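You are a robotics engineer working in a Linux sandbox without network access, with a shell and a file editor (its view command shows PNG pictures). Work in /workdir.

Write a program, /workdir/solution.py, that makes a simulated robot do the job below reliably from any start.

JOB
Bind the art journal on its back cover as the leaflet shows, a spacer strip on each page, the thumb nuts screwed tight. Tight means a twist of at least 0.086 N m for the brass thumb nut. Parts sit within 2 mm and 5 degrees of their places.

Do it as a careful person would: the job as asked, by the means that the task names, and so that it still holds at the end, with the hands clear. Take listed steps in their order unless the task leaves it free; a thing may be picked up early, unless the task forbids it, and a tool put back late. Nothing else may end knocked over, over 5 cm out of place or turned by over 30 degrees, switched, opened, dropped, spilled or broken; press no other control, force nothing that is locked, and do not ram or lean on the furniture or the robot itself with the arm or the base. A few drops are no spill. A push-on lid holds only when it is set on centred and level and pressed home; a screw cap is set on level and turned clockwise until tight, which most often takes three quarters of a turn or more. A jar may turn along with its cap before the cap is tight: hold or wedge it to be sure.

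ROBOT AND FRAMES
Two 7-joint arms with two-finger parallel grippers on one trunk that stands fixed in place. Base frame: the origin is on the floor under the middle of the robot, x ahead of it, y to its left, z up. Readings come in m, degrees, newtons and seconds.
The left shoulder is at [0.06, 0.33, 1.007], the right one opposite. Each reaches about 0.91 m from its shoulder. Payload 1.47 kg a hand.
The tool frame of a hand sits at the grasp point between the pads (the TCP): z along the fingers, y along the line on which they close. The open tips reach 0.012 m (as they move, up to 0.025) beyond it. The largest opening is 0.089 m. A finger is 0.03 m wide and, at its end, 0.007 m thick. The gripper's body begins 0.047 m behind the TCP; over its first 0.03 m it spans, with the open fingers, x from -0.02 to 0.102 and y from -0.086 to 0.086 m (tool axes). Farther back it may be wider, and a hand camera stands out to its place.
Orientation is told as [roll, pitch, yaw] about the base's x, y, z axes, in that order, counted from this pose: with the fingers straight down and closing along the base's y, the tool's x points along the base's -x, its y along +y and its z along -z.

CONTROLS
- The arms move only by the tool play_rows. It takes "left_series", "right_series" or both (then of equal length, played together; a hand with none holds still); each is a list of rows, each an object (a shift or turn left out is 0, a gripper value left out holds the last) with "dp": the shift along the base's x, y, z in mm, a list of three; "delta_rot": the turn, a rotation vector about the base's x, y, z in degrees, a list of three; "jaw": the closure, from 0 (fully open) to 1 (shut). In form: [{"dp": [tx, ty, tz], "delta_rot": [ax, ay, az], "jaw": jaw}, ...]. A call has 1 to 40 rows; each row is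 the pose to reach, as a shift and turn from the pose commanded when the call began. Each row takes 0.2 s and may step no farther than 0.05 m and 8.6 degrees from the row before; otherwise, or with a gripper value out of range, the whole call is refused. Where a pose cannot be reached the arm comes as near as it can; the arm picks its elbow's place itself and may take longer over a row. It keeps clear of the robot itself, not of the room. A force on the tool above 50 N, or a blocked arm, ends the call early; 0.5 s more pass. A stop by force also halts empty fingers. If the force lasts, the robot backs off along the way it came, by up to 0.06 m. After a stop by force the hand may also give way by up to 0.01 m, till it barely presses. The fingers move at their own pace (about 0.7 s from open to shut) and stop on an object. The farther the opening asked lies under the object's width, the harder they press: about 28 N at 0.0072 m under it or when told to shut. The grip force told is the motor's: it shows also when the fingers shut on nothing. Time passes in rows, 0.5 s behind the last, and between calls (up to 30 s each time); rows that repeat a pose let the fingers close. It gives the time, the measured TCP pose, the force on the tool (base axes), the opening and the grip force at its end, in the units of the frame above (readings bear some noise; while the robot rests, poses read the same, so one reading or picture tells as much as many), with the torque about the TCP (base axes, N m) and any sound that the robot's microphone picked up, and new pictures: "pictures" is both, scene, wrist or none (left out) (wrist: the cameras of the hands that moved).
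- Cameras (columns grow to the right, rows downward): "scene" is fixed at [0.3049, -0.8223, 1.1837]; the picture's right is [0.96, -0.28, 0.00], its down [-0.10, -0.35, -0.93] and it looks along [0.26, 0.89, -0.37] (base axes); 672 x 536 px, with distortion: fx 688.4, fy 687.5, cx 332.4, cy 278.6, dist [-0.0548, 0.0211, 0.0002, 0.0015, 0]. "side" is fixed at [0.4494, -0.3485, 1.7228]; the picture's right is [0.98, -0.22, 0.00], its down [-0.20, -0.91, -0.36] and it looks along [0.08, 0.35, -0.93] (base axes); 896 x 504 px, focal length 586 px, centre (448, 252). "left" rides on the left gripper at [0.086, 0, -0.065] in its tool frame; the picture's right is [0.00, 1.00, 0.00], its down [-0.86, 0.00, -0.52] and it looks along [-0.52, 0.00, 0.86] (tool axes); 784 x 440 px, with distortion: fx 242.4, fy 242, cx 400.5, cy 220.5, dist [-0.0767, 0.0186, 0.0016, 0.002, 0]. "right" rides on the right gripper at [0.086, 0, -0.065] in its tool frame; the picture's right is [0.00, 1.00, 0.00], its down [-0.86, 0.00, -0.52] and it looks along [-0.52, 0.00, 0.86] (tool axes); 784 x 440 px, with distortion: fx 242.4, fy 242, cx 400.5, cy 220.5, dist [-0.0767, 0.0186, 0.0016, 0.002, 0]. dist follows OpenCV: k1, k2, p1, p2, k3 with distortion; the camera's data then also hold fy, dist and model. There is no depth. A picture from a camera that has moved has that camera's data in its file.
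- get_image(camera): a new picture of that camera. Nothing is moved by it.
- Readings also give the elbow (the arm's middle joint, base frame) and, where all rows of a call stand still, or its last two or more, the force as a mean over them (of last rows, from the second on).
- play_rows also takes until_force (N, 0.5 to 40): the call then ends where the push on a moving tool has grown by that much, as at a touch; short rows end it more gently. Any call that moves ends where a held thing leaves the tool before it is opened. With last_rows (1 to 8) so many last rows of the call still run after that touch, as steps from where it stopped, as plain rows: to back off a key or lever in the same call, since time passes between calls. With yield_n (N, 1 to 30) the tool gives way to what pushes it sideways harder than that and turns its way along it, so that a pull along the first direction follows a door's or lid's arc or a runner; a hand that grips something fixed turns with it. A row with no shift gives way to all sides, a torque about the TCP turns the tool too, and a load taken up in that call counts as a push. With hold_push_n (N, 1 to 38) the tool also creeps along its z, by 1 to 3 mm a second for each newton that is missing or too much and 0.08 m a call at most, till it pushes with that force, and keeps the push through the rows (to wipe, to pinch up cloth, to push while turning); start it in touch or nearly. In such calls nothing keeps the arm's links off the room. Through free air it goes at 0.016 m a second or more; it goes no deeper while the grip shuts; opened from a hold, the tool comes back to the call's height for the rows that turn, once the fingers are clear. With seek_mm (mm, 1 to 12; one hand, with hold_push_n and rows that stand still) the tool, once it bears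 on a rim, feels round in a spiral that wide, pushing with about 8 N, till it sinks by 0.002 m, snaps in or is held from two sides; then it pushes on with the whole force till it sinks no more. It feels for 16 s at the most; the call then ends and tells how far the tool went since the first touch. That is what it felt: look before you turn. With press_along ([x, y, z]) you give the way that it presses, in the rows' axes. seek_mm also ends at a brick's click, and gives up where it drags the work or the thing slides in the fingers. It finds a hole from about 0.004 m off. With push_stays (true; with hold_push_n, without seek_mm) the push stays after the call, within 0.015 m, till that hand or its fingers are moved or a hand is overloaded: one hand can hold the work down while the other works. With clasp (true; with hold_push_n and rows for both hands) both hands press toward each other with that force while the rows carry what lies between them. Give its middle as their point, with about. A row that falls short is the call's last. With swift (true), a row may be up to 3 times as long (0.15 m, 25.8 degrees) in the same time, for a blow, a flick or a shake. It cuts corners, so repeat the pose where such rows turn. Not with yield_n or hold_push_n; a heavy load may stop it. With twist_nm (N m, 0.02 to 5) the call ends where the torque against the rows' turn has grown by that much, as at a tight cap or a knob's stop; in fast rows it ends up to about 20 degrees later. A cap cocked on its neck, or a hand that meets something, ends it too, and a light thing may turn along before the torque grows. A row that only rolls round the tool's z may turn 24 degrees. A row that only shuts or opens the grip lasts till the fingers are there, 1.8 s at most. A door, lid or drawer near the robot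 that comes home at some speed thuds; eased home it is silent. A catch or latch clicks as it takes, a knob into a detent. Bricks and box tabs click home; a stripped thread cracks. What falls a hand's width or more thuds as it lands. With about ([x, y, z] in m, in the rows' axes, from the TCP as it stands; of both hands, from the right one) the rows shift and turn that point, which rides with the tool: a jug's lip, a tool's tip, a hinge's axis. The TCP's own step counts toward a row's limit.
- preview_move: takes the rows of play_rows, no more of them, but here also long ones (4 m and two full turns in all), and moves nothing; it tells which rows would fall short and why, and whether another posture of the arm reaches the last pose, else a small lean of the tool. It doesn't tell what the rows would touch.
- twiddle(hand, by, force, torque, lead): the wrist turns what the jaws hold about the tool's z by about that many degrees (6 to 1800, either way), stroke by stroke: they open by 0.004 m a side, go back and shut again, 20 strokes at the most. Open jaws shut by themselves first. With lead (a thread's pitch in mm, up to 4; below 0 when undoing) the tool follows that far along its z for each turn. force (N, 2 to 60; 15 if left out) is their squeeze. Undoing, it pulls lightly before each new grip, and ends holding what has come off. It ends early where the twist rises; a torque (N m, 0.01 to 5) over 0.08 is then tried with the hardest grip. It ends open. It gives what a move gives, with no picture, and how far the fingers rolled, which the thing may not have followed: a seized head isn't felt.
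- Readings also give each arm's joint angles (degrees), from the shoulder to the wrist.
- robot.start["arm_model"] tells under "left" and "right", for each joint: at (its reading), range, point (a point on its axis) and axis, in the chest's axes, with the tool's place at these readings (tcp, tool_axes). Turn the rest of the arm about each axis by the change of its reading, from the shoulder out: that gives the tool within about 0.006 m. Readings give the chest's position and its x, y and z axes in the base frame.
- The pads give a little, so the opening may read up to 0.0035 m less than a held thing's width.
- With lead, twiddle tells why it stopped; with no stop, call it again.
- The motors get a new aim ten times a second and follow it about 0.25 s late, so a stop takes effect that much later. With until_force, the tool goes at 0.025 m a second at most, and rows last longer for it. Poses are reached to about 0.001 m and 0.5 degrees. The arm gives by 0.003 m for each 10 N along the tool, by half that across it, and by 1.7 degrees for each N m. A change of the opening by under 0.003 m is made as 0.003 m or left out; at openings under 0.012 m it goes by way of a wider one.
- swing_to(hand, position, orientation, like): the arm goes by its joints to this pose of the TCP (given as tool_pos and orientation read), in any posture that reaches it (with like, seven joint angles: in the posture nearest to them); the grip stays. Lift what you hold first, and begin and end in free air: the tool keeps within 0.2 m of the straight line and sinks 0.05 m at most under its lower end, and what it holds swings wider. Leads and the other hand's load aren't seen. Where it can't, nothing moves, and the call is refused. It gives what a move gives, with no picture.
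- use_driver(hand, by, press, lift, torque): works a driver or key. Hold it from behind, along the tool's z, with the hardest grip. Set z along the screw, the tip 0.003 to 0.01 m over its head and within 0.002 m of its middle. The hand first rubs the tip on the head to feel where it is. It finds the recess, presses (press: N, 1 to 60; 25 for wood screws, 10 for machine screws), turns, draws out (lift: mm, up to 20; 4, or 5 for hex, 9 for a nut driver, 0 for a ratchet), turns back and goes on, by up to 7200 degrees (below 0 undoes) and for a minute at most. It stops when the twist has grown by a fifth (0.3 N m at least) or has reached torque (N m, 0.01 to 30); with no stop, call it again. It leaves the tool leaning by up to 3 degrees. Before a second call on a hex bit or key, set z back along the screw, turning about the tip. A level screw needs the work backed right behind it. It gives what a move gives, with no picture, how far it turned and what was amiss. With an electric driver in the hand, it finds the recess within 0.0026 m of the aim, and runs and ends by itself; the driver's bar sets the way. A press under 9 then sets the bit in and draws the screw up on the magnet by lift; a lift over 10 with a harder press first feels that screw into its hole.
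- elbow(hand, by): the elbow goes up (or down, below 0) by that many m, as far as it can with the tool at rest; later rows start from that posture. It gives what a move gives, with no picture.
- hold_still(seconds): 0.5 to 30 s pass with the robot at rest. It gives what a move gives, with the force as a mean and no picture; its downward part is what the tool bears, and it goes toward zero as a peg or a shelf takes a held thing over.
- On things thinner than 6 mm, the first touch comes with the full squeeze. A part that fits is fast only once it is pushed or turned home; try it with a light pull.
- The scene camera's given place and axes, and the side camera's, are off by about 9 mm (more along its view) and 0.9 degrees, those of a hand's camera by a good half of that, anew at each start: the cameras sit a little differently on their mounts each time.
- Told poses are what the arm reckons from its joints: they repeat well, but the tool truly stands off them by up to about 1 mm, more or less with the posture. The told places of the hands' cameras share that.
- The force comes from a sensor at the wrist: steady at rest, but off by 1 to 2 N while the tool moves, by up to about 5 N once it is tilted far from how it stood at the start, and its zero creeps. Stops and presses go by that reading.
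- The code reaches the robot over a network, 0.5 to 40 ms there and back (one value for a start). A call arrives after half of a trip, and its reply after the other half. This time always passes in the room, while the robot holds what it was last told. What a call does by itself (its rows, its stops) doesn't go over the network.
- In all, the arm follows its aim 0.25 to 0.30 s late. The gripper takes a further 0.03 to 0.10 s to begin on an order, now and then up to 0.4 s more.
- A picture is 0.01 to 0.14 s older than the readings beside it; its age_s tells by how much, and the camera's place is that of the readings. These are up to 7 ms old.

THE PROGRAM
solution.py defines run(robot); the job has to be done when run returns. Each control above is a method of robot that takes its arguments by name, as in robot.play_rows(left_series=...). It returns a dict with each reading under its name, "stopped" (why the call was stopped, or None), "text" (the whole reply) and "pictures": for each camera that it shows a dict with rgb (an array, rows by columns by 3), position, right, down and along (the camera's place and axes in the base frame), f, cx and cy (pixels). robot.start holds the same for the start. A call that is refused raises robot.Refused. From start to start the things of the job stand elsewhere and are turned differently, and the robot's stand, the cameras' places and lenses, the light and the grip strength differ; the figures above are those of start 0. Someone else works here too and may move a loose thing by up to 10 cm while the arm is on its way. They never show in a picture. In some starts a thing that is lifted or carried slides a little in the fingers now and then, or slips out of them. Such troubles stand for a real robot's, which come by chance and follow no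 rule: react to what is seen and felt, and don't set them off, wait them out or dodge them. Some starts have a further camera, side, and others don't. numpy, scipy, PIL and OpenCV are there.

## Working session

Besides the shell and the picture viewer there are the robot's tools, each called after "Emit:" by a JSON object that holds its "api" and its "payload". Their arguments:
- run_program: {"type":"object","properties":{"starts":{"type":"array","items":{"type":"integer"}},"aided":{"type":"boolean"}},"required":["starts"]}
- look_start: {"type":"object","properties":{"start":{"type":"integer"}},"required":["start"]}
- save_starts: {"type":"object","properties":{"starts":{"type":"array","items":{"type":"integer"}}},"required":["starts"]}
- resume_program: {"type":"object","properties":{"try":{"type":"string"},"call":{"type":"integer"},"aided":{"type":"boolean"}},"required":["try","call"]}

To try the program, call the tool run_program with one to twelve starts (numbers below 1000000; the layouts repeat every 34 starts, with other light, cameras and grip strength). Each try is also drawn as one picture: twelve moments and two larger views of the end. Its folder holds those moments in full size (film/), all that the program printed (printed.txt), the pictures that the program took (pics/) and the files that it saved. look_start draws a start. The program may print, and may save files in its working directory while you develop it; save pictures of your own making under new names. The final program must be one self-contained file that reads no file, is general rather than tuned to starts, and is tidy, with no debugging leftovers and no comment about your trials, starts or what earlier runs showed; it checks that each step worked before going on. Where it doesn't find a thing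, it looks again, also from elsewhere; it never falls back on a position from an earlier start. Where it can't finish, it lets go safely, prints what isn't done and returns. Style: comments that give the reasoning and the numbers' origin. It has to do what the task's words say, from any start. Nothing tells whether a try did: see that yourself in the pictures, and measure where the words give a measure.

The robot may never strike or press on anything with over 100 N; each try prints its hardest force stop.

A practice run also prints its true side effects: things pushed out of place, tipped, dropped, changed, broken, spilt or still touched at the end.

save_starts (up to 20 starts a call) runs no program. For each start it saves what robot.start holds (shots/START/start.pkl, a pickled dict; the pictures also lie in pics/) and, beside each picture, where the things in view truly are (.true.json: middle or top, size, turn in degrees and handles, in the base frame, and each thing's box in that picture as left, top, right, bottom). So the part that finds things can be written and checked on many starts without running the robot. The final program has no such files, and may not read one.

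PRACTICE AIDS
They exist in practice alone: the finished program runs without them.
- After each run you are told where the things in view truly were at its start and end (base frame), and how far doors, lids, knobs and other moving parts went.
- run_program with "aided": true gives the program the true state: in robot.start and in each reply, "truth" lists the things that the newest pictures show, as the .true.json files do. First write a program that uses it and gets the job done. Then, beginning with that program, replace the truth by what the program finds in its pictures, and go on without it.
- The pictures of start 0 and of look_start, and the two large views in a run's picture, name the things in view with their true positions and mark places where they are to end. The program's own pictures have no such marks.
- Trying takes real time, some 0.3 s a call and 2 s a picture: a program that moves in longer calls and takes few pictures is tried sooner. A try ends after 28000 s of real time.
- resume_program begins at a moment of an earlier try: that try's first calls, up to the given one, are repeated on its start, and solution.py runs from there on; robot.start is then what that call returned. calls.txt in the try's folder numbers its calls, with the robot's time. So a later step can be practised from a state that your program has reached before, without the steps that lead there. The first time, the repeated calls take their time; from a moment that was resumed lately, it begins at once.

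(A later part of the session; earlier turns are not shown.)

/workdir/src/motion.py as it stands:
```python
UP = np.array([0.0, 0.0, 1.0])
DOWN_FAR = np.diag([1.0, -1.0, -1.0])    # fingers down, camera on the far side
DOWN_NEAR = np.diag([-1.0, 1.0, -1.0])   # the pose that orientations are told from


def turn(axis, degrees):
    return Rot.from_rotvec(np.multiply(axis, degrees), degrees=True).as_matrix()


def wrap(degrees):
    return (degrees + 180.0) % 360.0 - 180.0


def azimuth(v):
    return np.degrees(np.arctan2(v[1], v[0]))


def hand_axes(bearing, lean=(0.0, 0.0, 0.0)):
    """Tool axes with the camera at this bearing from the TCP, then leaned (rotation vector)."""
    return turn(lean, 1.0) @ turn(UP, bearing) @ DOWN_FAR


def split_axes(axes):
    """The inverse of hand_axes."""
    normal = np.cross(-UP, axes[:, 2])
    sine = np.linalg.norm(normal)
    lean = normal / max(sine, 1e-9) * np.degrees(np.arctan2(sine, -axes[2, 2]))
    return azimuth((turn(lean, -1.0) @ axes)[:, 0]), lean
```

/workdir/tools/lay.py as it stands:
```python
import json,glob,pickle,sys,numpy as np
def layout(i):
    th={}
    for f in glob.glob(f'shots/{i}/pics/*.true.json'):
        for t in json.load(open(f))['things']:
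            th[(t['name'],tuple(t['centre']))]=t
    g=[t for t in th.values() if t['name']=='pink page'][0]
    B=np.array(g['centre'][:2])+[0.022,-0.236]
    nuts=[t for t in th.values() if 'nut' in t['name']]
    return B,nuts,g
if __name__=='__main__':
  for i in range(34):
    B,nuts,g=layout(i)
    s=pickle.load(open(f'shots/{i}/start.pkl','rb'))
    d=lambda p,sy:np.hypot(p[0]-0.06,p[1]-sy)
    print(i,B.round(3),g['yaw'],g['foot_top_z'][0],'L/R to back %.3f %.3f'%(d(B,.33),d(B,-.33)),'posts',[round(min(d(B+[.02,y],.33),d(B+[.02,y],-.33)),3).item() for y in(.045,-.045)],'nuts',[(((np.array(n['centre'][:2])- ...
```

View /workdir/view/m.png

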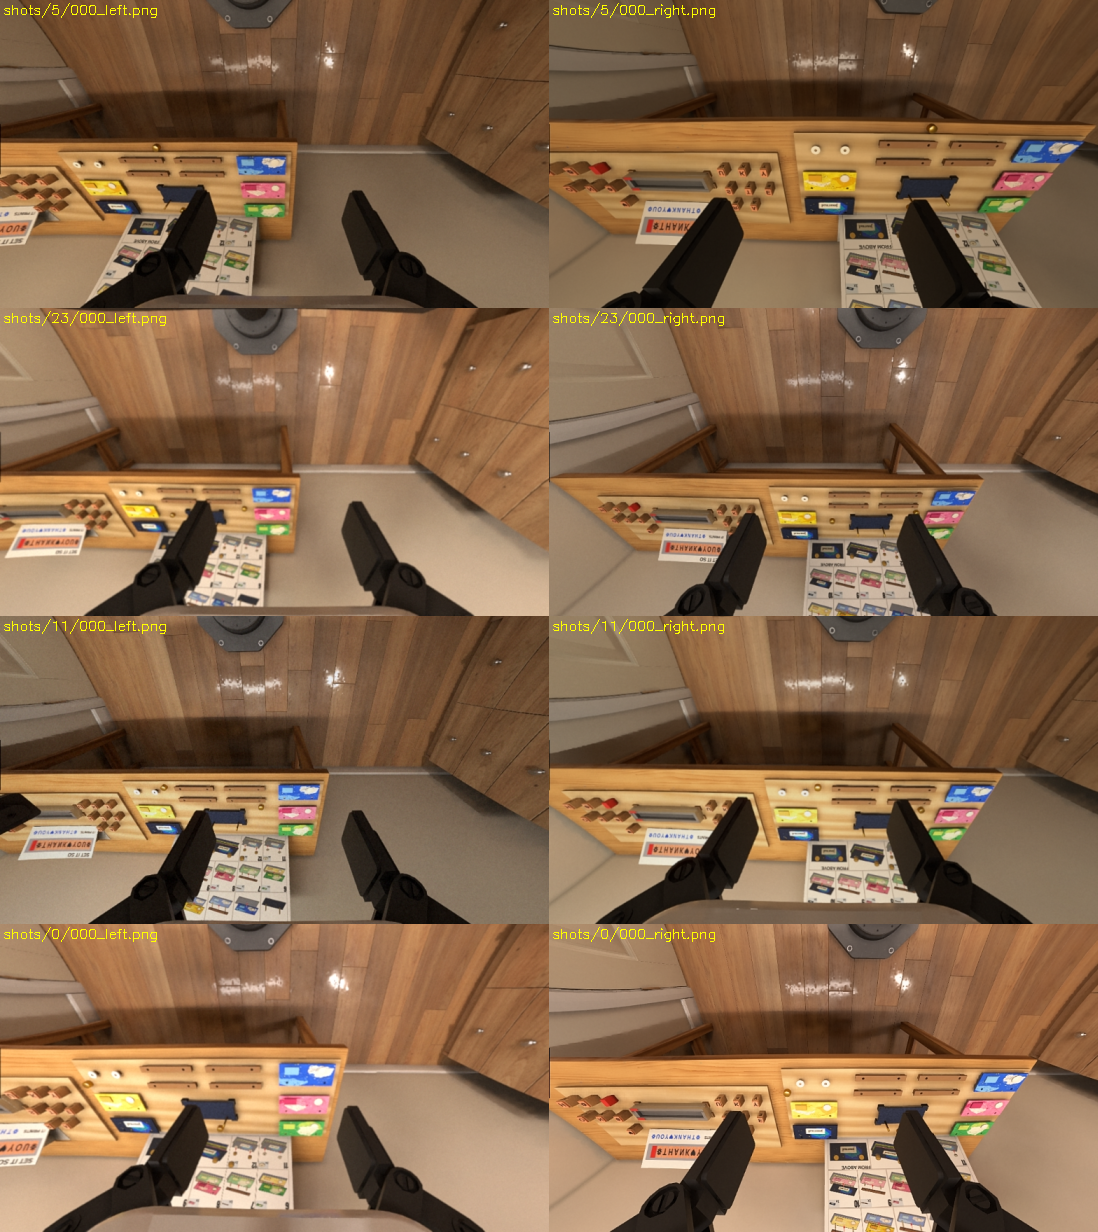

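View /workdir/view/m2.png

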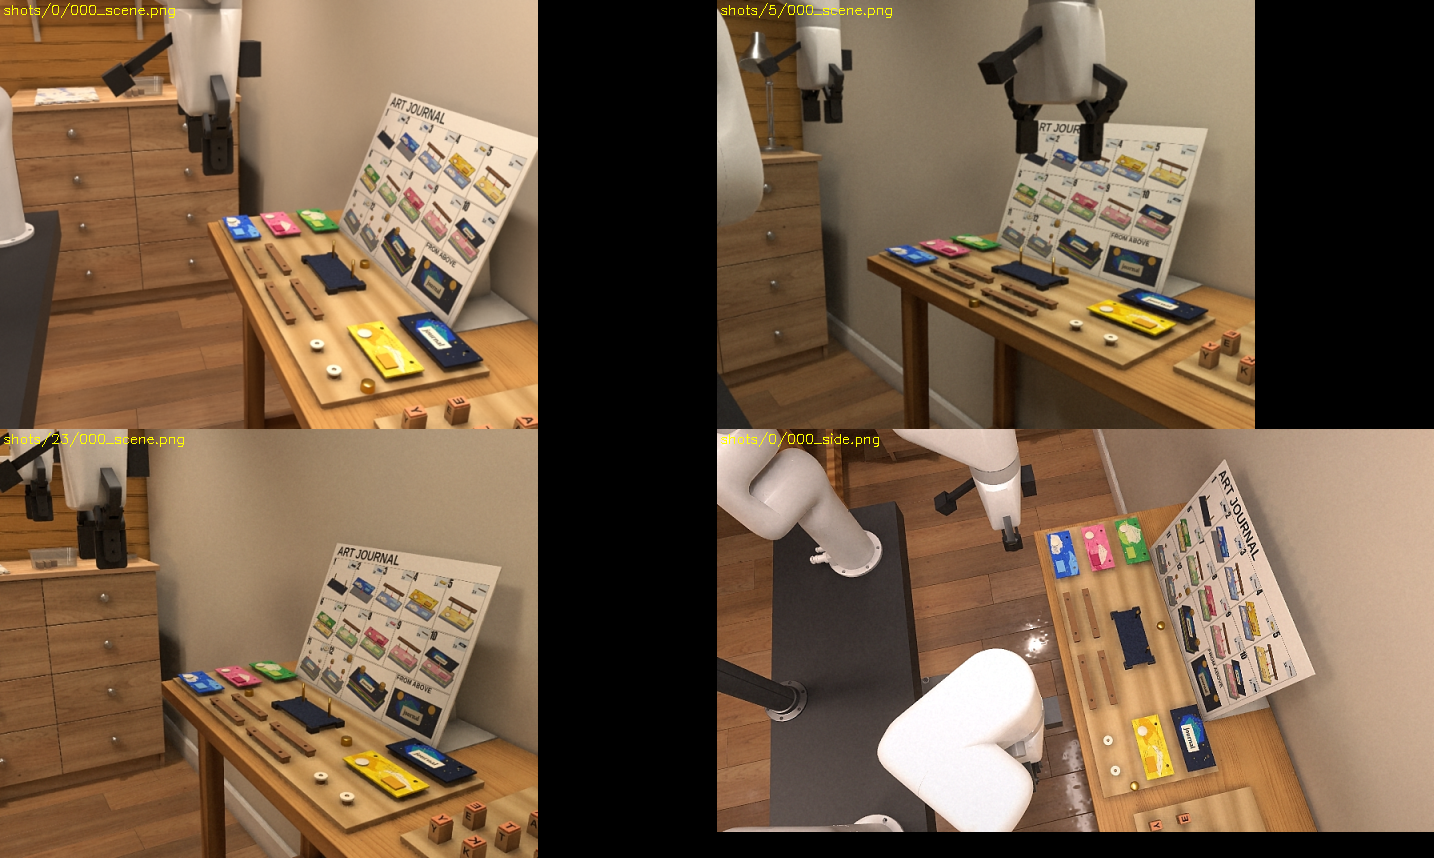

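```bash
cd /workdir; python3 - <<'E'
import sys;sys.path.insert(0,'tools')
from lay import layout
import numpy as np
for i in range(34):
    B,nuts,g=layout(i)
    print(i,B.round(3),[((np.array(n['centre'][:2])-B)*1000).round().astype(int).tolist() for n in nuts])
import pickle
s=pickle.load(open('shots/23/start.pkl','rb'))
print(s['arm_model']['left'])
E
```

```text
0 [ 0.648 -0.025] [[69, 13], [-76, -301]]
1 [0.648 0.025] [[54, 51], [60, -53]]
2 [0.648 0.025] [[38, 114], [151, -277]]
3 [0.648 0.025] [[59, 30], [50, -114]]
4 [0.648 0.025] [[54, -30], [50, 95]]
5 [ 0.698 -0.125] [[-151, -29], [71, -22]]
6 [ 0.648 -0.075] [[58, -68], [50, -115]]
7 [ 0.648 -0.125] [[35, 131], [-6, -88]]
8 [0.698 0.025] [[-153, -116], [-108, -306]]
9 [ 0.698 -0.075] [[67, -72], [-24, 110]]
10 [ 0.698 -0.025] [[10, 91], [-8, 123]]
11 [0.748 0.025] [[-121, -172], [-44, 121]]
12 [ 0.698 -0.025] [[-34, 102], [34, 107]]
13 [ 0.648 -0.025] [[-43, 88], [28, -104]]
14 [0.648 0.075] [[56, 40], [26, 106]]
15 [0.648 0.025] [[72, 22], [60, -136]]
16 [0.698 0.025] [[36, -94], [-113, -335]]
17 [ 0.698 -0.075] [[-26, -88], [140, -275]]
18 [ 0.698 -0.075] [[-28, 88], [-123, -333]]
19 [ 0.698 -0.075] [[58, 70], [66, 17]]
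20 [0.698 0.025] [[62, -23], [32, 102]]
21 [ 0.648 -0.025] [[20, 94], [73, 41]]
22 [0.648 0.075] [[-37, 109], [75, -85]]
23 [ 0.748 -0.125] [[-4, -124], [-42, 142]]
24 [0.698 0.075] [[6, 149], [-123, -158]]
25 [0.698 0.025] [[53, -2], [-98, -307]]
26 [ 0.648 -0.075] [[63, -106], [-125, -340]]
27 [0.648 0.075] [[59, -143], [54, -34]]
28 [0.648 0.025] [[72, 11], [148, -286]]
29 [ 0.698 -0.025] [[131, 284], [64, 6]]
30 [ 0.648 -0.075] [[-41, -96], [-34, 106]]
31 [ 0.648 -0.125] [[180, 268], [32, -125]]
32 [0.648 0.025] [[69, 75], [45, -130]]
33 [ 0.698 -0.025] [[22, -151], [-152, -158]]
{'at': [60.88, -23.8, -22.08, 116.71, -8.7, 85.43, -138.82], 'range': [[-175.0, 175.0], [-116.0, 118.0], [-175.0, 175.0], [-3.0, 181.0], [-175.0, 175.0], [-95.0, 178.0], [-175.0, 175.0]], 'point': [[0.06, 0.33, 0.0], [0.06, 0.33, 0.0], [0.0025, 0.4333, 0.2681], [0.0414, 0.404, 0.2877], [0.3105, 0.184, 0.3376], [0.3105, 0.184, 0.3376], [0.3678, 0.1338, 0.2408]], 'axis': [[0.0, 0.0, -1.0], [0.8736, 0.4866, 0.0], [0.1964, -0.3526, -0.9149], [0.6422, 0.7514, -0.1517], [-0.7501, 0.6568, 0.0772], [0.6587, 0.7524, -0.0008], [-0.0013, 0.0023, 1.0]], 'slides': [False, False, False, False, False, False, False], 'tcp': [0.368, 0.1334, 0.091], 'tool_axes': [[-1.0, 0.0003, -0.0013], [0.0003, 1.0, -0.0023], [0.0013, -0.0023, -1.0]]}
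```

```bash
cd /workdir; python3 - <<'E'
import pickle,cv2,numpy as np
L=pickle.load(open('runs/006_start0/log.pkl','rb'))
print([(i,p['tag']) for i,p in enumerate(L)])
E
```

```text
[(0, 'hov0'), (1, 'hov1'), (2, 'hov2'), (3, 'hov3'), (4, 'hov4'), (5, 'hov5'), (6, 'hov6'), (7, 'hov7'), (8, 'hov8'), (9, 'hov9'), (10, 'hov10'), (11, 's'), (12, 'nut'), (13, 'nuthov')]
```

```bash
cd /workdir; python3 - <<'E'
import pickle,cv2,numpy as np
L=pickle.load(open('runs/006_start0/log.pkl','rb'))
ims=[L[i]['rgb'][:,:,::-1] for i in (0,1,8,9,11,13)]
cv2.imwrite('view/m.png',np.vstack([np.hstack(ims[k:k+2]) for k in range(0,6,2)]))
E
```

```text
Traceback (most recent call last):
  File "<stdin>", line 4, in <module>
ValueError: all the input array dimensions except for the concatenation axis must match exactly, but along dimension 0, the array at index 0 has size 536 and the array at index 1 has size 440
```

View /workdir/view/m.png

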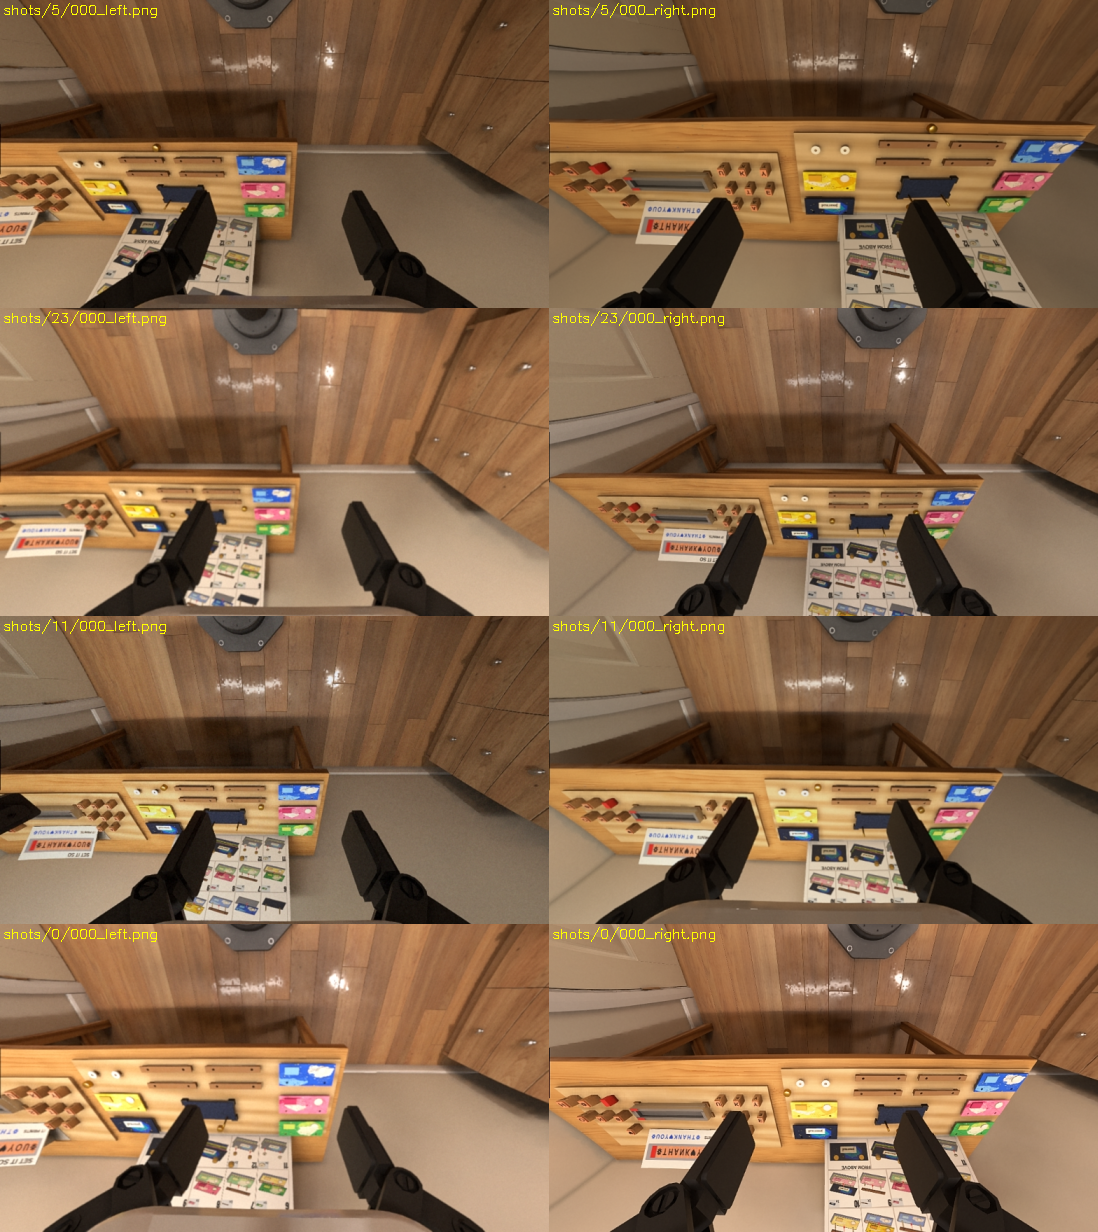

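```bash
cd /workdir; python3 - <<'E'
import pickle,cv2,numpy as np
L=pickle.load(open('runs/006_start0/log.pkl','rb'))
M=pickle.load(open('runs/005_start0/log.pkl','rb'))
print([(i,p['tag'],p['cam']) for i,p in enumerate(M)])
ims=[L[i]['rgb'][:,100:700,::-1] for i in (0,1,8,9,12,13)]
cv2.imwrite('view/m.png',np.vstack([np.hstack(ims[k:k+2]) for k in range(0,6,2)]))
E
```

```text
[(0, 'held0', 'left'), (1, 'hov0', 'left'), (2, 'after0', 'left'), (3, 'held1', 'left'), (4, 'hov1', 'left'), (5, 'after1', 'left'), (6, 'hov2', 'right'), (7, 'after2', 'right'), (8, 'hov3', 'right'), (9, 'after3', 'right'), (10, 'hov4', 'left'), (11, 'after4', 'left'), (12, 'hov5', 'left'), (13, 'after5', 'left'), (14, 'hov6', 'left'), (15, 'after6', 'left'), (16, 'hov7', 'right'), (17, 'after7', 'right'), (18, 'held8', 'right'), (19, 'hov8', 'right'), (20, 'after8', 'right'), (21, 'held9', 'right'), (22, 'hov9', 'right'), (23, 'after9', 'right'), (24, 'hov10', 'right'), (25, 'after10', 'right'), (26, 's', 'scene')]
```

View /workdir/view/m.png

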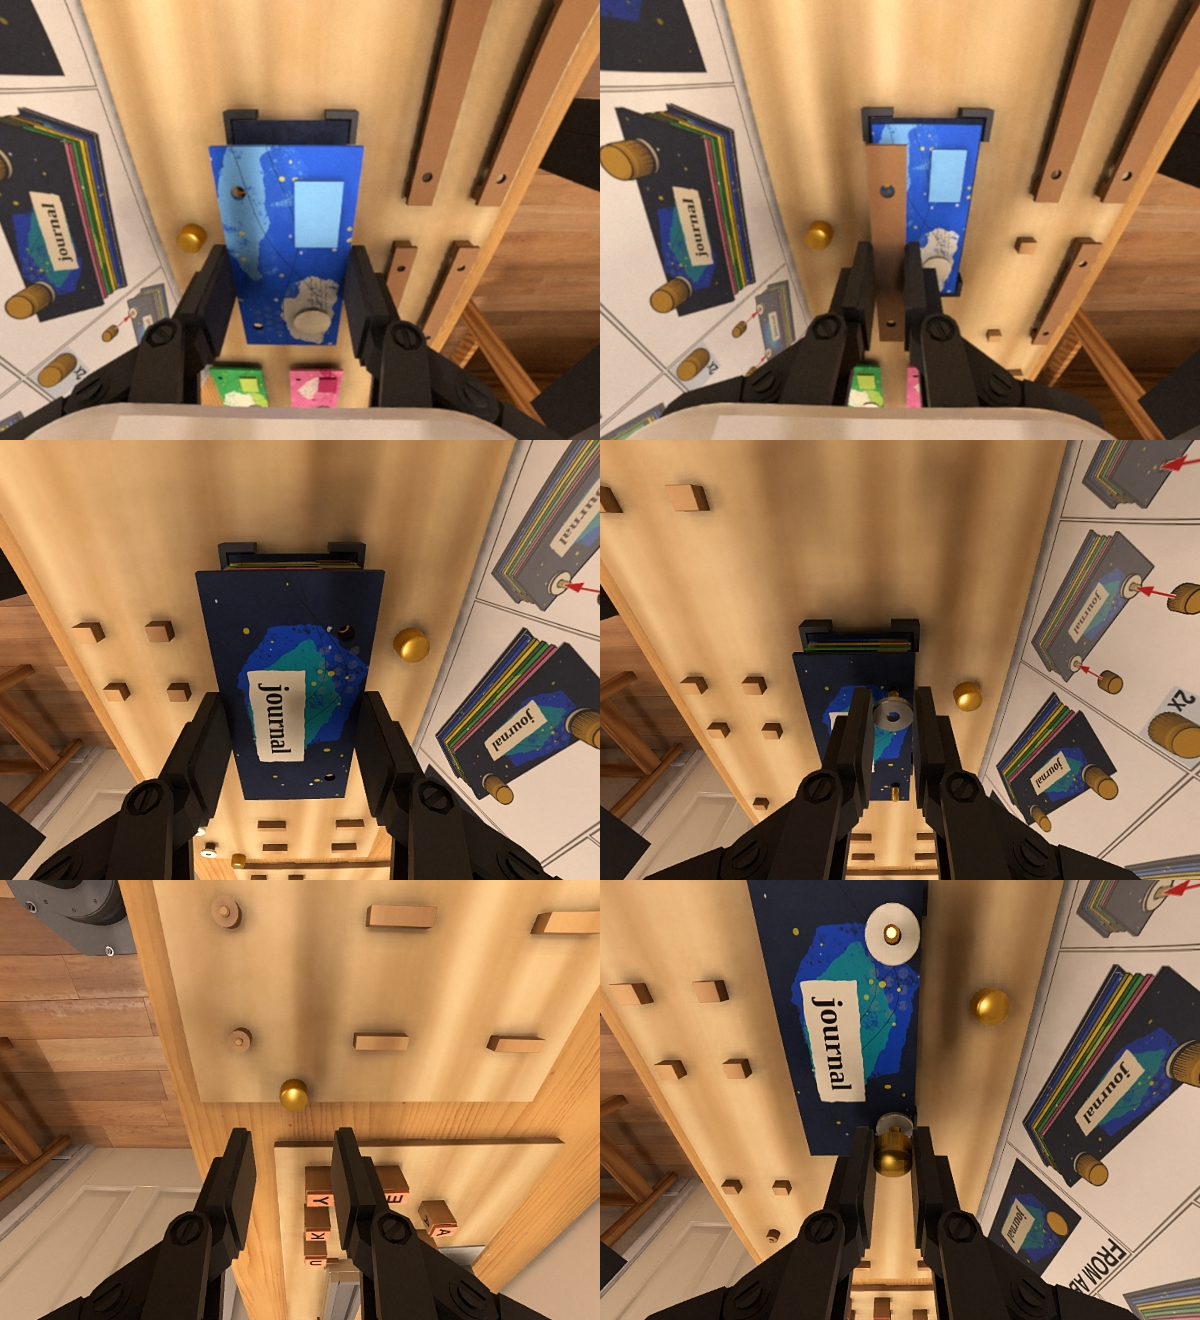

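```bash
cd /workdir; cat > tools/reach.py <<'E'
import numpy as np
from scipy.spatial.transform import Rotation as Rot
exec(open('src/motion.py').read())
def stretch(tcp,axes,s):
    sh=np.array([.06,.33*s,1.007]);z=axes[:,2]
    v=sh-(tcp-.247*z);h=v@z;rho=np.linalg.norm(v-h*z)
    return np.hypot(rho-.076,h)
def pose(c,bearing,roll,pitch,off,ext=.022):
    # roll about closing axis (+ = top toward +y), pitch (+ = top toward robot)
    R=turn([0,-1,0],pitch)@turn([-1,0,0],roll)@hand_axes(bearing)
    return np.array(c)+[0,off,0]-R[:,2]*ext,R
if __name__=='__main__':
  for name,c,s in [('green23',(.81,.111,.757),1),('green11',(.81,.261,.757),1),('cover23',(.81,-.361,.757),-1),('cover11',(.81,-.211,.757),-1),('green5',(.76,.111,.757),1),('cover24',(.76,-.161,.757),-1),('place23L',(.748,-.125,.805),1),('place5L',(.698,-.125,.805),1),('place7L',(.648,-.125,.805),1),('place11L',(.748,.025,.805),1)]:
    print(name)
    for roll in(0,10,20,30):
        sg=np.sign(.33*s-c[1])
        print('  roll',roll,[round(.6487-stretch(*pose(c,-90*s,sg*roll,p,sg*min(.04,abs(.33*s-c[1]))),s),3).item() for p in(0,3,6,8,10,12)])
E
python3 tools/reach.py
```

```text
green23
  roll 0 [-0.047, -0.033, -0.02, -0.011, -0.002, 0.006]
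  roll 10 [-0.037, -0.024, -0.01, -0.002, 0.007, 0.015]
  roll 20 [-0.03, -0.018, -0.005, 0.003, 0.011, 0.019]
  roll 30 [-0.027, -0.015, -0.003, 0.004, 0.012, 0.019]
green11
  roll 0 [-0.026, -0.012, 0.002, 0.011, 0.02, 0.028]
  roll 10 [-0.026, -0.012, 0.002, 0.011, 0.019, 0.028]
  roll 20 [-0.028, -0.015, -0.002, 0.007, 0.015, 0.023]
  roll 30 [-0.033, -0.021, -0.009, -0.001, 0.007, 0.014]
cover23
  roll 0 [-0.026, -0.011, 0.002, 0.011, 0.02, 0.029]
  roll 10 [-0.027, -0.013, 0.001, 0.009, 0.018, 0.027]
  roll 20 [-0.031, -0.018, -0.005, 0.004, 0.012, 0.02]
  roll 30 [-0.038, -0.025, -0.014, -0.006, 0.002, 0.01]
cover11
  roll 0 [-0.03, -0.016, -0.002, 0.007, 0.016, 0.025]
  roll 10 [-0.026, -0.012, 0.001, 0.01, 0.019, 0.027]
  roll 20 [-0.025, -0.012, 0.001, 0.009, 0.017, 0.026]
  roll 30 [-0.028, -0.015, -0.004, 0.004, 0.012, 0.019]
green5
  roll 0 [0.002, 0.016, 0.029, 0.038, 0.046, 0.055]
  roll 10 [0.012, 0.026, 0.039, 0.047, 0.056, 0.064]
  roll 20 [0.019, 0.032, 0.045, 0.053, 0.061, 0.069]
  roll 30 [0.023, 0.035, 0.046, 0.054, 0.061, 0.069]
cover24
  roll 0 [0.013, 0.026, 0.04, 0.049, 0.058, 0.066]
  roll 10 [0.02, 0.033, 0.047, 0.056, 0.064, 0.073]
  roll 20 [0.024, 0.037, 0.05, 0.058, 0.066, 0.074]
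  roll 30 [0.024, 0.036, 0.048, 0.056, 0.064, 0.071]
place23L
  roll 0 [-0.082, -0.07, -0.058, -0.05, -0.042, -0.034]
  roll 10 [-0.058, -0.046, -0.034, -0.026, -0.019, -0.011]
  roll 20 [-0.037, -0.026, -0.014, -0.007, 0.0, 0.007]
  roll 30 [-0.02, -0.009, 0.001, 0.008, 0.014, 0.021]
place5L
  roll 0 [-0.04, -0.028, -0.016, -0.008, -0.001, 0.007]
  roll 10 [-0.015, -0.003, 0.009, 0.016, 0.024, 0.031]
  roll 20 [0.007, 0.019, 0.03, 0.037, 0.044, 0.051]
  roll 30 [0.026, 0.036, 0.047, 0.053, 0.06, 0.066]
place7L
  roll 0 [0.002, 0.013, 0.025, 0.032, 0.04, 0.047]
  roll 10 [0.028, 0.04, 0.051, 0.058, 0.066, 0.073]
  roll 20 [0.052, 0.063, 0.074, 0.081, 0.088, 0.094]
  roll 30 [0.071, 0.081, 0.091, 0.098, 0.104, 0.11]
place11L
  roll 0 [-0.016, -0.003, 0.011, 0.019, 0.028, 0.036]
  roll 10 [0.0, 0.013, 0.026, 0.035, 0.043, 0.052]
  roll 20 [0.013, 0.026, 0.039, 0.047, 0.055, 0.063]
  roll 30 [0.024, 0.035, 0.047, 0.054, 0.062, 0.069]
```

```bash
cd /workdir; python3 - <<'E'
import sys;sys.path.insert(0,'tools')
from reach import *
for name,c,s in [('green23',(.81,.111,.757),1),('green11',(.81,.261,.757),1),('cover23',(.81,-.361,.757),-1),('cover11',(.81,-.211,.757),-1)]:
  print(name)
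  for off in (-.03,0,.03):
   for p in (0,4):
    for roll in(20,30,40):
        sg=np.sign(.33*s-c[1]);out=[]
        for psi in(0,10,15,20,25):
            R=turn(UP,sg*psi)@turn([0,-1,0],p)@turn([-1,0,0],sg*roll)@hand_axes(-90*s)
            out.append(round(.6487-stretch(np.array(c)+[0,sg*off,0]-R[:,2]*.02,R,s),3).item())
        if roll==30 or name=='green23' and off==.03: print('  off',off,'p',p,'roll',roll,out)
E
```

```text
green23
  off -0.03 p 0 roll 30 [-0.035, -0.013, -0.003, 0.006, 0.015]
  off -0.03 p 4 roll 30 [-0.02, 0.001, 0.01, 0.019, 0.026]
  off 0 p 0 roll 30 [-0.031, -0.009, 0.001, 0.011, 0.02]
  off 0 p 4 roll 30 [-0.015, 0.006, 0.015, 0.024, 0.032]
  off 0.03 p 0 roll 20 [-0.032, -0.017, -0.009, -0.003, 0.004]
  off 0.03 p 0 roll 30 [-0.028, -0.006, 0.005, 0.015, 0.024]
  off 0.03 p 0 roll 40 [-0.027, 0.001, 0.015, 0.028, 0.039]
  off 0.03 p 4 roll 20 [-0.015, -0.001, 0.006, 0.012, 0.017]
  off 0.03 p 4 roll 30 [-0.012, 0.009, 0.019, 0.028, 0.036]
  off 0.03 p 4 roll 40 [-0.013, 0.014, 0.027, 0.039, 0.05]
green11
  off -0.03 p 0 roll 30 [-0.026, -0.003, 0.008, 0.018, 0.028]
  off -0.03 p 4 roll 30 [-0.01, 0.012, 0.022, 0.032, 0.042]
  off 0 p 0 roll 30 [-0.028, -0.005, 0.006, 0.017, 0.027]
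  off 0 p 4 roll 30 [-0.012, 0.01, 0.021, 0.031, 0.041]
  off 0.03 p 0 roll 30 [-0.032, -0.008, 0.003, 0.014, 0.025]
  off 0.03 p 4 roll 30 [-0.015, 0.007, 0.018, 0.029, 0.039]
cover23
  off -0.03 p 0 roll 30 [-0.029, -0.006, 0.005, 0.016, 0.027]
  off -0.03 p 4 roll 30 [-0.013, 0.01, 0.02, 0.031, 0.041]
  off 0 p 0 roll 30 [-0.033, -0.009, 0.002, 0.013, 0.024]
  off 0 p 4 roll 30 [-0.017, 0.006, 0.017, 0.028, 0.038]
  off 0.03 p 0 roll 30 [-0.037, -0.014, -0.003, 0.009, 0.02]
  off 0.03 p 4 roll 30 [-0.021, 0.002, 0.013, 0.024, 0.034]
cover11
  off -0.03 p 0 roll 30 [-0.026, -0.003, 0.008, 0.018, 0.028]
  off -0.03 p 4 roll 30 [-0.01, 0.012, 0.022, 0.031, 0.04]
  off 0 p 0 roll 30 [-0.026, -0.003, 0.008, 0.019, 0.029]
  off 0 p 4 roll 30 [-0.01, 0.012, 0.023, 0.033, 0.042]
  off 0.03 p 0 roll 30 [-0.027, -0.004, 0.007, 0.018, 0.028]
  off 0.03 p 4 roll 30 [-0.011, 0.012, 0.022, 0.032, 0.042]
```

```bash
cd /workdir
cat > src/head.py <<'E'
import cv2
import numpy as np
from scipy import ndimage
from scipy.optimize import least_squares
from scipy.spatial.transform import Rotation as Rot
E
cat > src/camera.py <<'E'
class View:
    """One picture and the place of the camera that took it."""

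    def __init__(self, picture):
        self.rgb = picture["rgb"]
        self.focal = np.array([picture["f"], picture.get("fy") or picture["f"]])
        self.centre = np.array([picture["cx"], picture["cy"]])
        self.dist = np.array(picture.get("dist") if picture.get("dist") is not None else np.zeros(5), float)
        self.origin = np.array(picture["position"], float)
        self.axes = Rot.from_matrix(np.transpose([picture[k] for k in ("right", "down", "along")])).as_matrix()
        self.hidden = np.zeros(self.rgb.shape[:2], np.uint8)

    def remount(self, mount):
        """Correct the told camera pose by a shift and a rotation vector in the camera's own axes."""
        self.origin = self.origin + self.axes @ mount[:3]
        self.axes = self.axes @ Rot.from_rotvec(mount[3:]).as_matrix()

    def project(self, points):
        local = (points - self.origin) @ self.axes
        xy = np.clip(local[..., :2] / np.maximum(local[..., 2:], 1e-4), -4.0, 4.0)
        x, y = xy[..., 0], xy[..., 1]
        k1, k2, p1, p2, k3 = self.dist
        r2 = x * x + y * y
        gain = 1 + r2 * (k1 + r2 * (k2 + r2 * k3))
        return np.stack([x * gain + 2 * p1 * x * y + p2 * (r2 + 2 * x * x),
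                         y * gain + 2 * p2 * x * y + p1 * (r2 + 2 * y * y)], -1) * self.focal + self.centre

    def rays(self, pixels):
        """Unit rays through pixels, in the camera's own axes."""
        flat = cv2.undistortPointsIter(((pixels - self.centre) / self.focal)[:, None], np.eye(3), self.dist,
                                       None, None, (cv2.TERM_CRITERIA_COUNT, 30, 0))[:, 0]
        return unit(np.c_[flat, np.ones(len(flat))])


def unit(v):
    return v / np.linalg.norm(v, axis=-1, keepdims=True)


def calibrate(views):
    """Find how a hand camera really sits on its mount, from pictures of the still scene.

    Two rays to the same spot of texture must meet; the mount is chosen so that they do. Returns
    the mount's correction and the spots' places, or None if the pictures do not settle it.
    """
    sift = cv2.SIFT_create(contrastThreshold=0.015, enable_precise_upscale=True)
    features = []
    for view in views:
        spots, marks = sift.detectAndCompute(cv2.cvtColor(view.rgb, cv2.COLOR_RGB2GRAY), 1 - view.hidden)
        features.append((view.rays(np.array([s.pt for s in spots])), marks))
    pairs = [(i, j, features[i][0][best.queryIdx], features[j][0][best.trainIdx])
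             for i in range(len(views)) for j in range(i)
             for best, second in cv2.BFMatcher().knnMatch(features[i][1], features[j][1], k=2)
             if best.distance < 0.7 * second.distance]
    first, second, ray1, ray2 = map(np.array, zip(*pairs))
    origins, axes = np.array([v.origin for v in views]), np.array([v.axes for v in views])

    def meet(mount):
        origin, frame = origins + axes @ mount[:3], axes @ Rot.from_rotvec(mount[3:]).as_matrix()
        a, b = np.einsum("nij,nj->ni", frame[first], ray1), np.einsum("nij,nj->ni", frame[second], ray2)
        base, normal = origin[second] - origin[first], np.cross(a, b)
        sine = np.linalg.norm(normal, axis=1) + 1e-9
        far1, far2 = ((np.cross(base, r) * normal).sum(1) / sine ** 2 for r in (b, a))
        miss = (base * normal).sum(1) / sine / np.hypot(far1, far2) * views[0].focal[0]
        sound = (np.minimum(far1, far2) > 0.08) & (np.maximum(far1, far2) < 1.5) & (sine > 0.05)
        return miss, sound, origin[first] + a * far1[:, None]

    mount = np.zeros(6)
    for pixels in (6.0, 1.5, 0.5):
        miss, sound, _ = meet(mount)
        keep = sound & (abs(miss) < 3 * pixels)
        fit = least_squares(lambda m: meet(m)[0][keep], mount, loss="cauchy", f_scale=pixels, x_scale=0.002)
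        mount = fit.x
    miss, sound, places = meet(mount)
    keep = sound & (abs(miss) < 0.7)
    doubt = 0.4 * np.sqrt(np.diag(np.linalg.inv(fit.jac.T @ fit.jac)))
    return mount, places[keep], doubt, np.median(abs(miss[keep]))
E
cat > tools/lib.py <<'E'
import pickle,sys,time,glob,os
for f in ('head','motion','camera','vision'):
    if os.path.exists(f'/workdir/src/{f}.py'): exec(compile(open(f'/workdir/src/{f}.py').read(),f,'exec'))
np.set_printoptions(suppress=True,linewidth=200,precision=3)
STARTS=[0,5,8,11,17,19,22,23,29,31]
def load(s):
    L=pickle.load(open(f'/workdir/runs/008_start{s}/log.pkl','rb'))
    return L[0],L[1:]
E
cat > tools/t1.py <<'E'
exec(open('/workdir/tools/lib.py').read())
out={}
for s in STARTS:
    info,P=load(s)
    for n in('left','right'):
        t=time.time()
        V=[View(p) for p in P if p['cam']==n]
        m,X,d,e=calibrate(V)
        out[s,n]=m,X
        z=X[(abs(X[:,2]-.757)<.012)&(abs(X[:,0]-info['B'][0]+.022)<.11),2]
        print(s,n,(m[:3]*1000).round(1),np.degrees(m[3:]).round(2),len(X),'sd',(d[:3]*1000).round(2),np.degrees(d[3:]).round(3),round(e,2),'z',np.median(z).round(4),len(z),round(time.time()-t,1))
pickle.dump(out,open('view/mounts.pkl','wb'))
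E
python3 tools/t1.py
```

```text
0 left [ 5.6  6.  -0.3] [-0.05  0.01 -0.39] 889 sd [0.11 0.15 0.22] [0.034 0.032 0.055] 0.14 z 0.7597 597 0.9
0 right [2.2 4.2 8.9] [-0.05  0.81 -0.03] 357 sd [0.22 0.22 0.29] [0.05  0.065 0.113] 0.14 z 0.7606 207 0.5
5 left [ 0.3 -0.8 -4.2] [-0.4   0.31 -0.18] 722 sd [0.14 0.18 0.23] [0.036 0.041 0.073] 0.14 z 0.7601 422 0.8
5 right [ 5.1  1.1 21.2] [ 0.11 -0.02 -0.44] 497 sd [0.16 0.18 0.23] [0.046 0.05  0.091] 0.15 z 0.7614 335 0.6
8 left [ 1.2 -1.5  5.6] [ 0.1  -0.37  0.45] 772 sd [0.12 0.16 0.21] [0.036 0.034 0.063] 0.16 z 0.7601 541 0.7
8 right [-4.1  2.9 -2.3] [ 0.15  0.15 -0.3 ] 368 sd [0.23 0.26 0.34] [0.057 0.064 0.114] 0.16 z 0.7601 204 0.6
11 left [ 0.9 -2.3 -2.9] [-0.    0.3   0.11] 581 sd [0.16 0.2  0.26] [0.04  0.044 0.078] 0.14 z 0.7597 305 0.9
11 right [ 3.8  4.8 -0.4] [-0.31  0.38 -0.57] 523 sd [0.18 0.19 0.24] [0.041 0.05  0.09 ] 0.13 z 0.7598 313 0.8
17 left [-4.6  5.3 -3.3] [-0.01 -0.25  0.15] 686 sd [0.15 0.18 0.24] [0.041 0.044 0.08 ] 0.19 z 0.7586 443 0.8
17 right [ 6.2 -4.9 -8.3] [ 0.78 -0.19 -0.15] 378 sd [0.29 0.27 0.33] [0.048 0.069 0.118] 0.13 z 0.7593 151 0.5
19 left [0.1 1.7 5.8] [-0.05 -0.13 -0.  ] 703 sd [0.13 0.17 0.22] [0.036 0.038 0.067] 0.14 z 0.7601 441 1.1
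19 right [ 0.3  0.3 -0.3] [-0.04  0.45 -0.84] 361 sd [0.23 0.25 0.36] [0.052 0.062 0.11 ] 0.17 z 0.7614 177 0.6
22 left [ 3.7  0.5 -4.9] [-0.79  0.15  0.02] 777 sd [0.14 0.18 0.24] [0.036 0.039 0.071] 0.13 z 0.7596 455 0.9
22 right [4.  3.1 7.3] [ 0.53 -0.07  0.48] 426 sd [0.25 0.24 0.3 ] [0.048 0.068 0.109] 0.14 z 0.7596 227 0.8
23 left [-0.1 -0.9 -3.1] [ 0.55  0.44 -0.1 ] 914 sd [0.12 0.18 0.22] [0.037 0.035 0.07 ] 0.18 z 0.7595 606 0.9
23 right [ 0.1 -9.   2.9] [-0.25 -0.61 -0.02] 489 sd [0.19 0.19 0.28] [0.043 0.049 0.08 ] 0.15 z 0.7599 278 0.7
29 left [-4.5  3.   1.1] [-0.26  0.77 -0.22] 828 sd [0.13 0.16 0.21] [0.035 0.038 0.064] 0.18 z 0.7581 550 0.9
29 right [2.2 0.6 2.7] [ 0.41  0.31 -0.13] 658 sd [0.18 0.18 0.23] [0.04  0.05  0.089] 0.16 z 0.761 387 0.7
31 left [1.4 0.5 0.6] [-0.14 -0.34 -0.04] 952 sd [0.11 0.14 0.19] [0.032 0.031 0.055] 0.12 z 0.7596 673 0.8
31 right [-2.4  3.1  7.2] [-0.03  0.09  0.19] 597 sd [0.14 0.17 0.24] [0.043 0.041 0.074] 0.16 z 0.7611 407 0.6
```

```bash
cd /workdir; cat >> tools/lib.py <<'E'
def views(s,n=None):
    info,P=load(s);M=pickle.load(open('/workdir/view/mounts.pkl','rb'));V=[]
    for p in P:
        if n and p['cam']!=n: continue
        v=View(p);v.remount(M[s,p['cam']][0]);v.state=p['state'];v.cam=p['cam'];V.append(v)
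    return info,V
def truth(s):
    import json
    th={}
    for f in glob.glob(f'/workdir/shots/{s%34}/pics/*.true.json'):
        for t in json.load(open(f))['things']: th[(t['name'],tuple(t['centre']))]=t
    return list(th.values())
def samp(v,pts):
    uv=v.project(pts).astype(np.float32)
    if uv.ndim==2: uv=uv[None]
    return cv2.remap(v.rgb.astype(np.float32),uv[...,0],uv[...,1],cv2.INTER_LINEAR,borderValue=(np.nan,)*3)
E
cat > tools/t2.py <<'E'
exec(open('/workdir/tools/lib.py').read())
from collections import defaultdict
S=defaultdict(list)
def grid(c,hx,hy,z,n=12):
    g=np.stack(np.broadcast_arrays(np.linspace(-hx,hx,n)[:,None]+c[0],np.linspace(-hy,hy,2*n)[None]+c[1],z),-1);return g
for s in STARTS:
    info,V=views(s);B=info['B'];T=truth(s)
    for k,v in enumerate(V):
        b=samp(v,grid(B+[-.022,0,0],.11,.3,.749,30)).reshape(-1,3);b=b[~np.isnan(b[:,0])]
        l=np.log(b+4);ok=(b[:,1]>np.percentile(b[:,1],45));ref=np.median(l[ok],0)
        S['ref'].append([ref[0]-ref[1],ref[2]-ref[1],ref[1]])
        items=[(t['name'],t['centre'],t['size'][1]/2*.8,t['size'][0]/2*.9 if t['size'][0]>.05 else t['size'][0]*.3,t['foot_top_z'][1]) for t in T if 'block' not in t['name'] and 'board' not in t['name']]+[('back',B,.012,.04,.76),('table',B+[-.15,0,0],.003,.2,.74),('gap',B+[-.098,0,0],.008,.13,.749)]
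        for name,c,hx,hy,z in items:
            if name.endswith(('nut','washer')): hx=hy=.006
            if np.linalg.norm(v.origin-np.array(c))>.3: continue
            a=samp(v,grid(c,hx,hy,min(z,.76) if 'page' in name else z)).reshape(-1,3)
            if np.isnan(a).any() or (a.max(1)<25).mean()>.3 and name not in('back','front cover'): continue
            l=np.log(a+4)-ref
            S[name].append(np.median(np.c_[l[:,0]-l[:,1],l[:,2]-l[:,1],l[:,1]],0))
for k,a in S.items():
    a=np.array(a);print('%-16s'%k,len(a),*[np.percentile(a[:,i],[3,50,97]).round(2) for i in range(3)])
E
python3 tools/t2.py
```

```text
ref              120 [0.17 0.23 0.3 ] [-0.53 -0.46 -0.35] [4.75 5.02 5.29]
blue page        60 [-0.62 -0.58 -0.54] [0.75 0.85 0.96] [-0.58 -0.43 -0.31]
pink page        60 [0.37 0.51 0.54] [0.54 0.58 0.62] [-0.63 -0.44 -0.23]
yellow page      60 [-0.17 -0.06 -0.05] [-1.38 -1.18 -0.59] [0.02 0.21 0.29]
cream washer     119 [-0.19 -0.14 -0.11] [0.24 0.29 0.31] [0.01 0.31 0.42]
green page       50 [-0.39 -0.34 -0.22] [-0.31 -0.29  0.02] [-0.17  0.1   0.21]
brass thumb nut  85 [0.   0.11 0.17] [-0.79 -0.65 -0.12] [-1.1  -0.35  0.12]
front cover      50 [-0.33 -0.29 -0.22] [0.44 0.71 0.76] [-1.25 -1.07 -0.91]
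spacer strip     116 [0.12 0.15 0.18] [-0.06 -0.01  0.02] [-0.58 -0.37 -0.29]
back cover       9 [-0.28 -0.24 -0.14] [0.4  0.64 0.68] [-1.17 -1.09 -1.02]
back             20 [-0.31 -0.29 -0.27] [0.64 0.68 0.74] [-1.22 -1.14 -1.1 ]
gap              11 [0.01 0.02 0.03] [-0.    0.03  0.04] [-0.21 -0.13 -0.1 ]
```

```bash
cd /workdir; cat > tools/t3.py <<'E'
exec(open('/workdir/tools/lib.py').read())
M=pickle.load(open('view/mounts.pkl','rb'))
L=pickle.load(open('runs/006_start0/log.pkl','rb'))
def ext(w): return np.interp(w,[0,.0179,.0358,.0547,.0707,.089],[.0245,.0254,.0247,.0222,.0187,.0124])
def boxes(w):
    tip=ext(w);h=w/2
    pad=[(x,h+y,tip-z) for x in(-.015,.015) for y,z in((0,0),(.006,0),(0,.038),(.012,.038))]
    link=[(x,y,z) for x in(-.016,.016) for y,z in((h+.004,tip-.035),(h+.026,tip-.038),(.012,-.065),(.062,-.065))]
    return [np.array(b)*[1,s,1] for b in(pad,link) for s in(1,-1)]
ims=[]
info,P=load(0)
for p in [L[0],L[1],L[12],P[1]]:
    n=p['cam'];v=View(p);v.remount(M[0,n][0]);st=p['state']
    R=Rot.from_euler('xyz',st[n+'_orientation'],degrees=True).as_matrix()@DOWN_NEAR;t=np.array(st[n+'_tool_pos'])
    im=(255*(p['rgb'][:,:,::-1]/255.)**.6).astype(np.uint8).copy();im=cv2.resize(im,None,fx=1.5,fy=1.5)
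    for b in boxes(st[n+'_gripper_width']):
        uv=(v.project(t+b@R.T)+.5)*1.5-.5
        cv2.polylines(im,[cv2.convexHull(uv.round().astype(np.int32))],True,(0,255,0),1)
    ims.append(im[300:,200:1000])
cv2.imwrite('view/m.png',np.vstack([np.hstack(ims[:2]),np.hstack(ims[2:])]))
E
python3 tools/t3.py; ls runs/006_start0 runs/006_start0/film | head -50
```

```text
runs/006_start0:
calls.txt
film
film.png
log.pkl
pics
printed.txt
solution.py
x_01_hov0.png
x_02_hov1.png
x_03_hov2.png
x_04_hov3.png
x_05_hov4.png
x_06_hov5.png
x_07_hov6.png
x_08_hov7.png
x_09_hov8.png
x_10_hov9.png
x_11_hov10.png
x_12_s.png
x_13_nut.png
x_14_nuthov.png

runs/006_start0/film:
00_0s.png
01_17s.png
02_33s.png
03_48s.png
04_67s.png
05_83s.png
06_100s.png
07_121s.png
08_143s.png
09_161s.png
10_189s.png
11_221s.png
```

View /workdir/view/m.png

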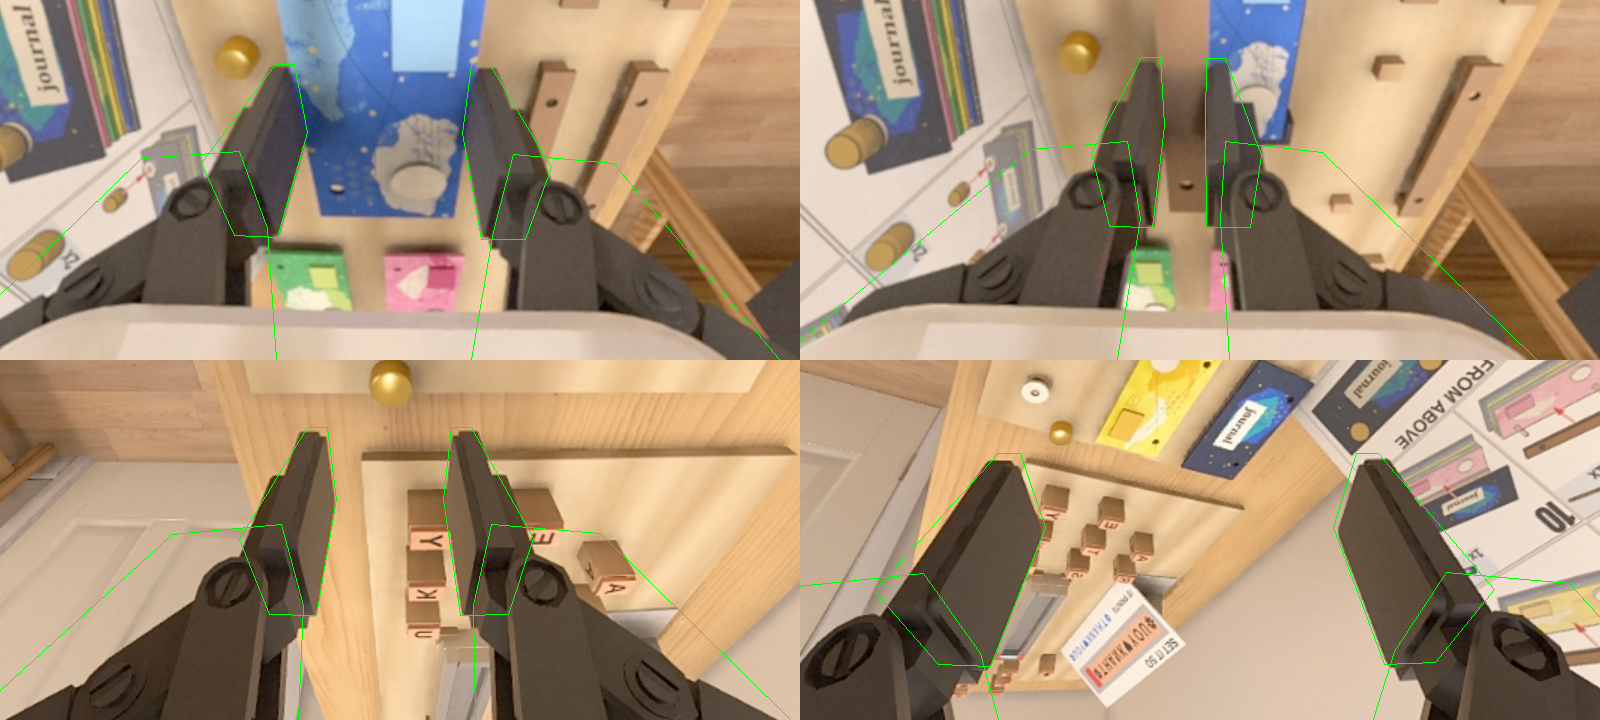

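```bash
cd /workdir; cat >> tools/t3.py <<'E'
import json
s=pickle.load(open('shots/5/start.pkl','rb'))
ims=[]
for sn,n in((5,'right'),(0,'right'),(23,'left')):
  s=pickle.load(open(f'shots/{sn}/start.pkl','rb'))
  v=View(s['pictures']['scene'])
  R=Rot.from_euler('xyz',s[n+'_orientation'],degrees=True).as_matrix()@DOWN_NEAR;t=np.array(s[n+'_tool_pos'])
  im=cv2.resize(v.rgb[:,:,::-1],None,fx=2.5,fy=2.5)
  for x in(-.1,-.05,0,.05,.1):
    for z in(0,-.05,-.1,-.15):
        uv=(v.project(t+R@np.array([x,0,z]))+.5)*2.5-.5;cv2.circle(im,tuple(uv.round().astype(int).tolist()),3,(0,0,255) if x else(0,255,0),-1)
  c=(v.project(t)*2.5).astype(int);x0=max(0,c[0]-280);ims.append(im[:560,x0:x0+540])
cv2.imwrite('view/m.png',np.hstack(ims))
E
python3 tools/t3.py
```

```text
(no output)
```

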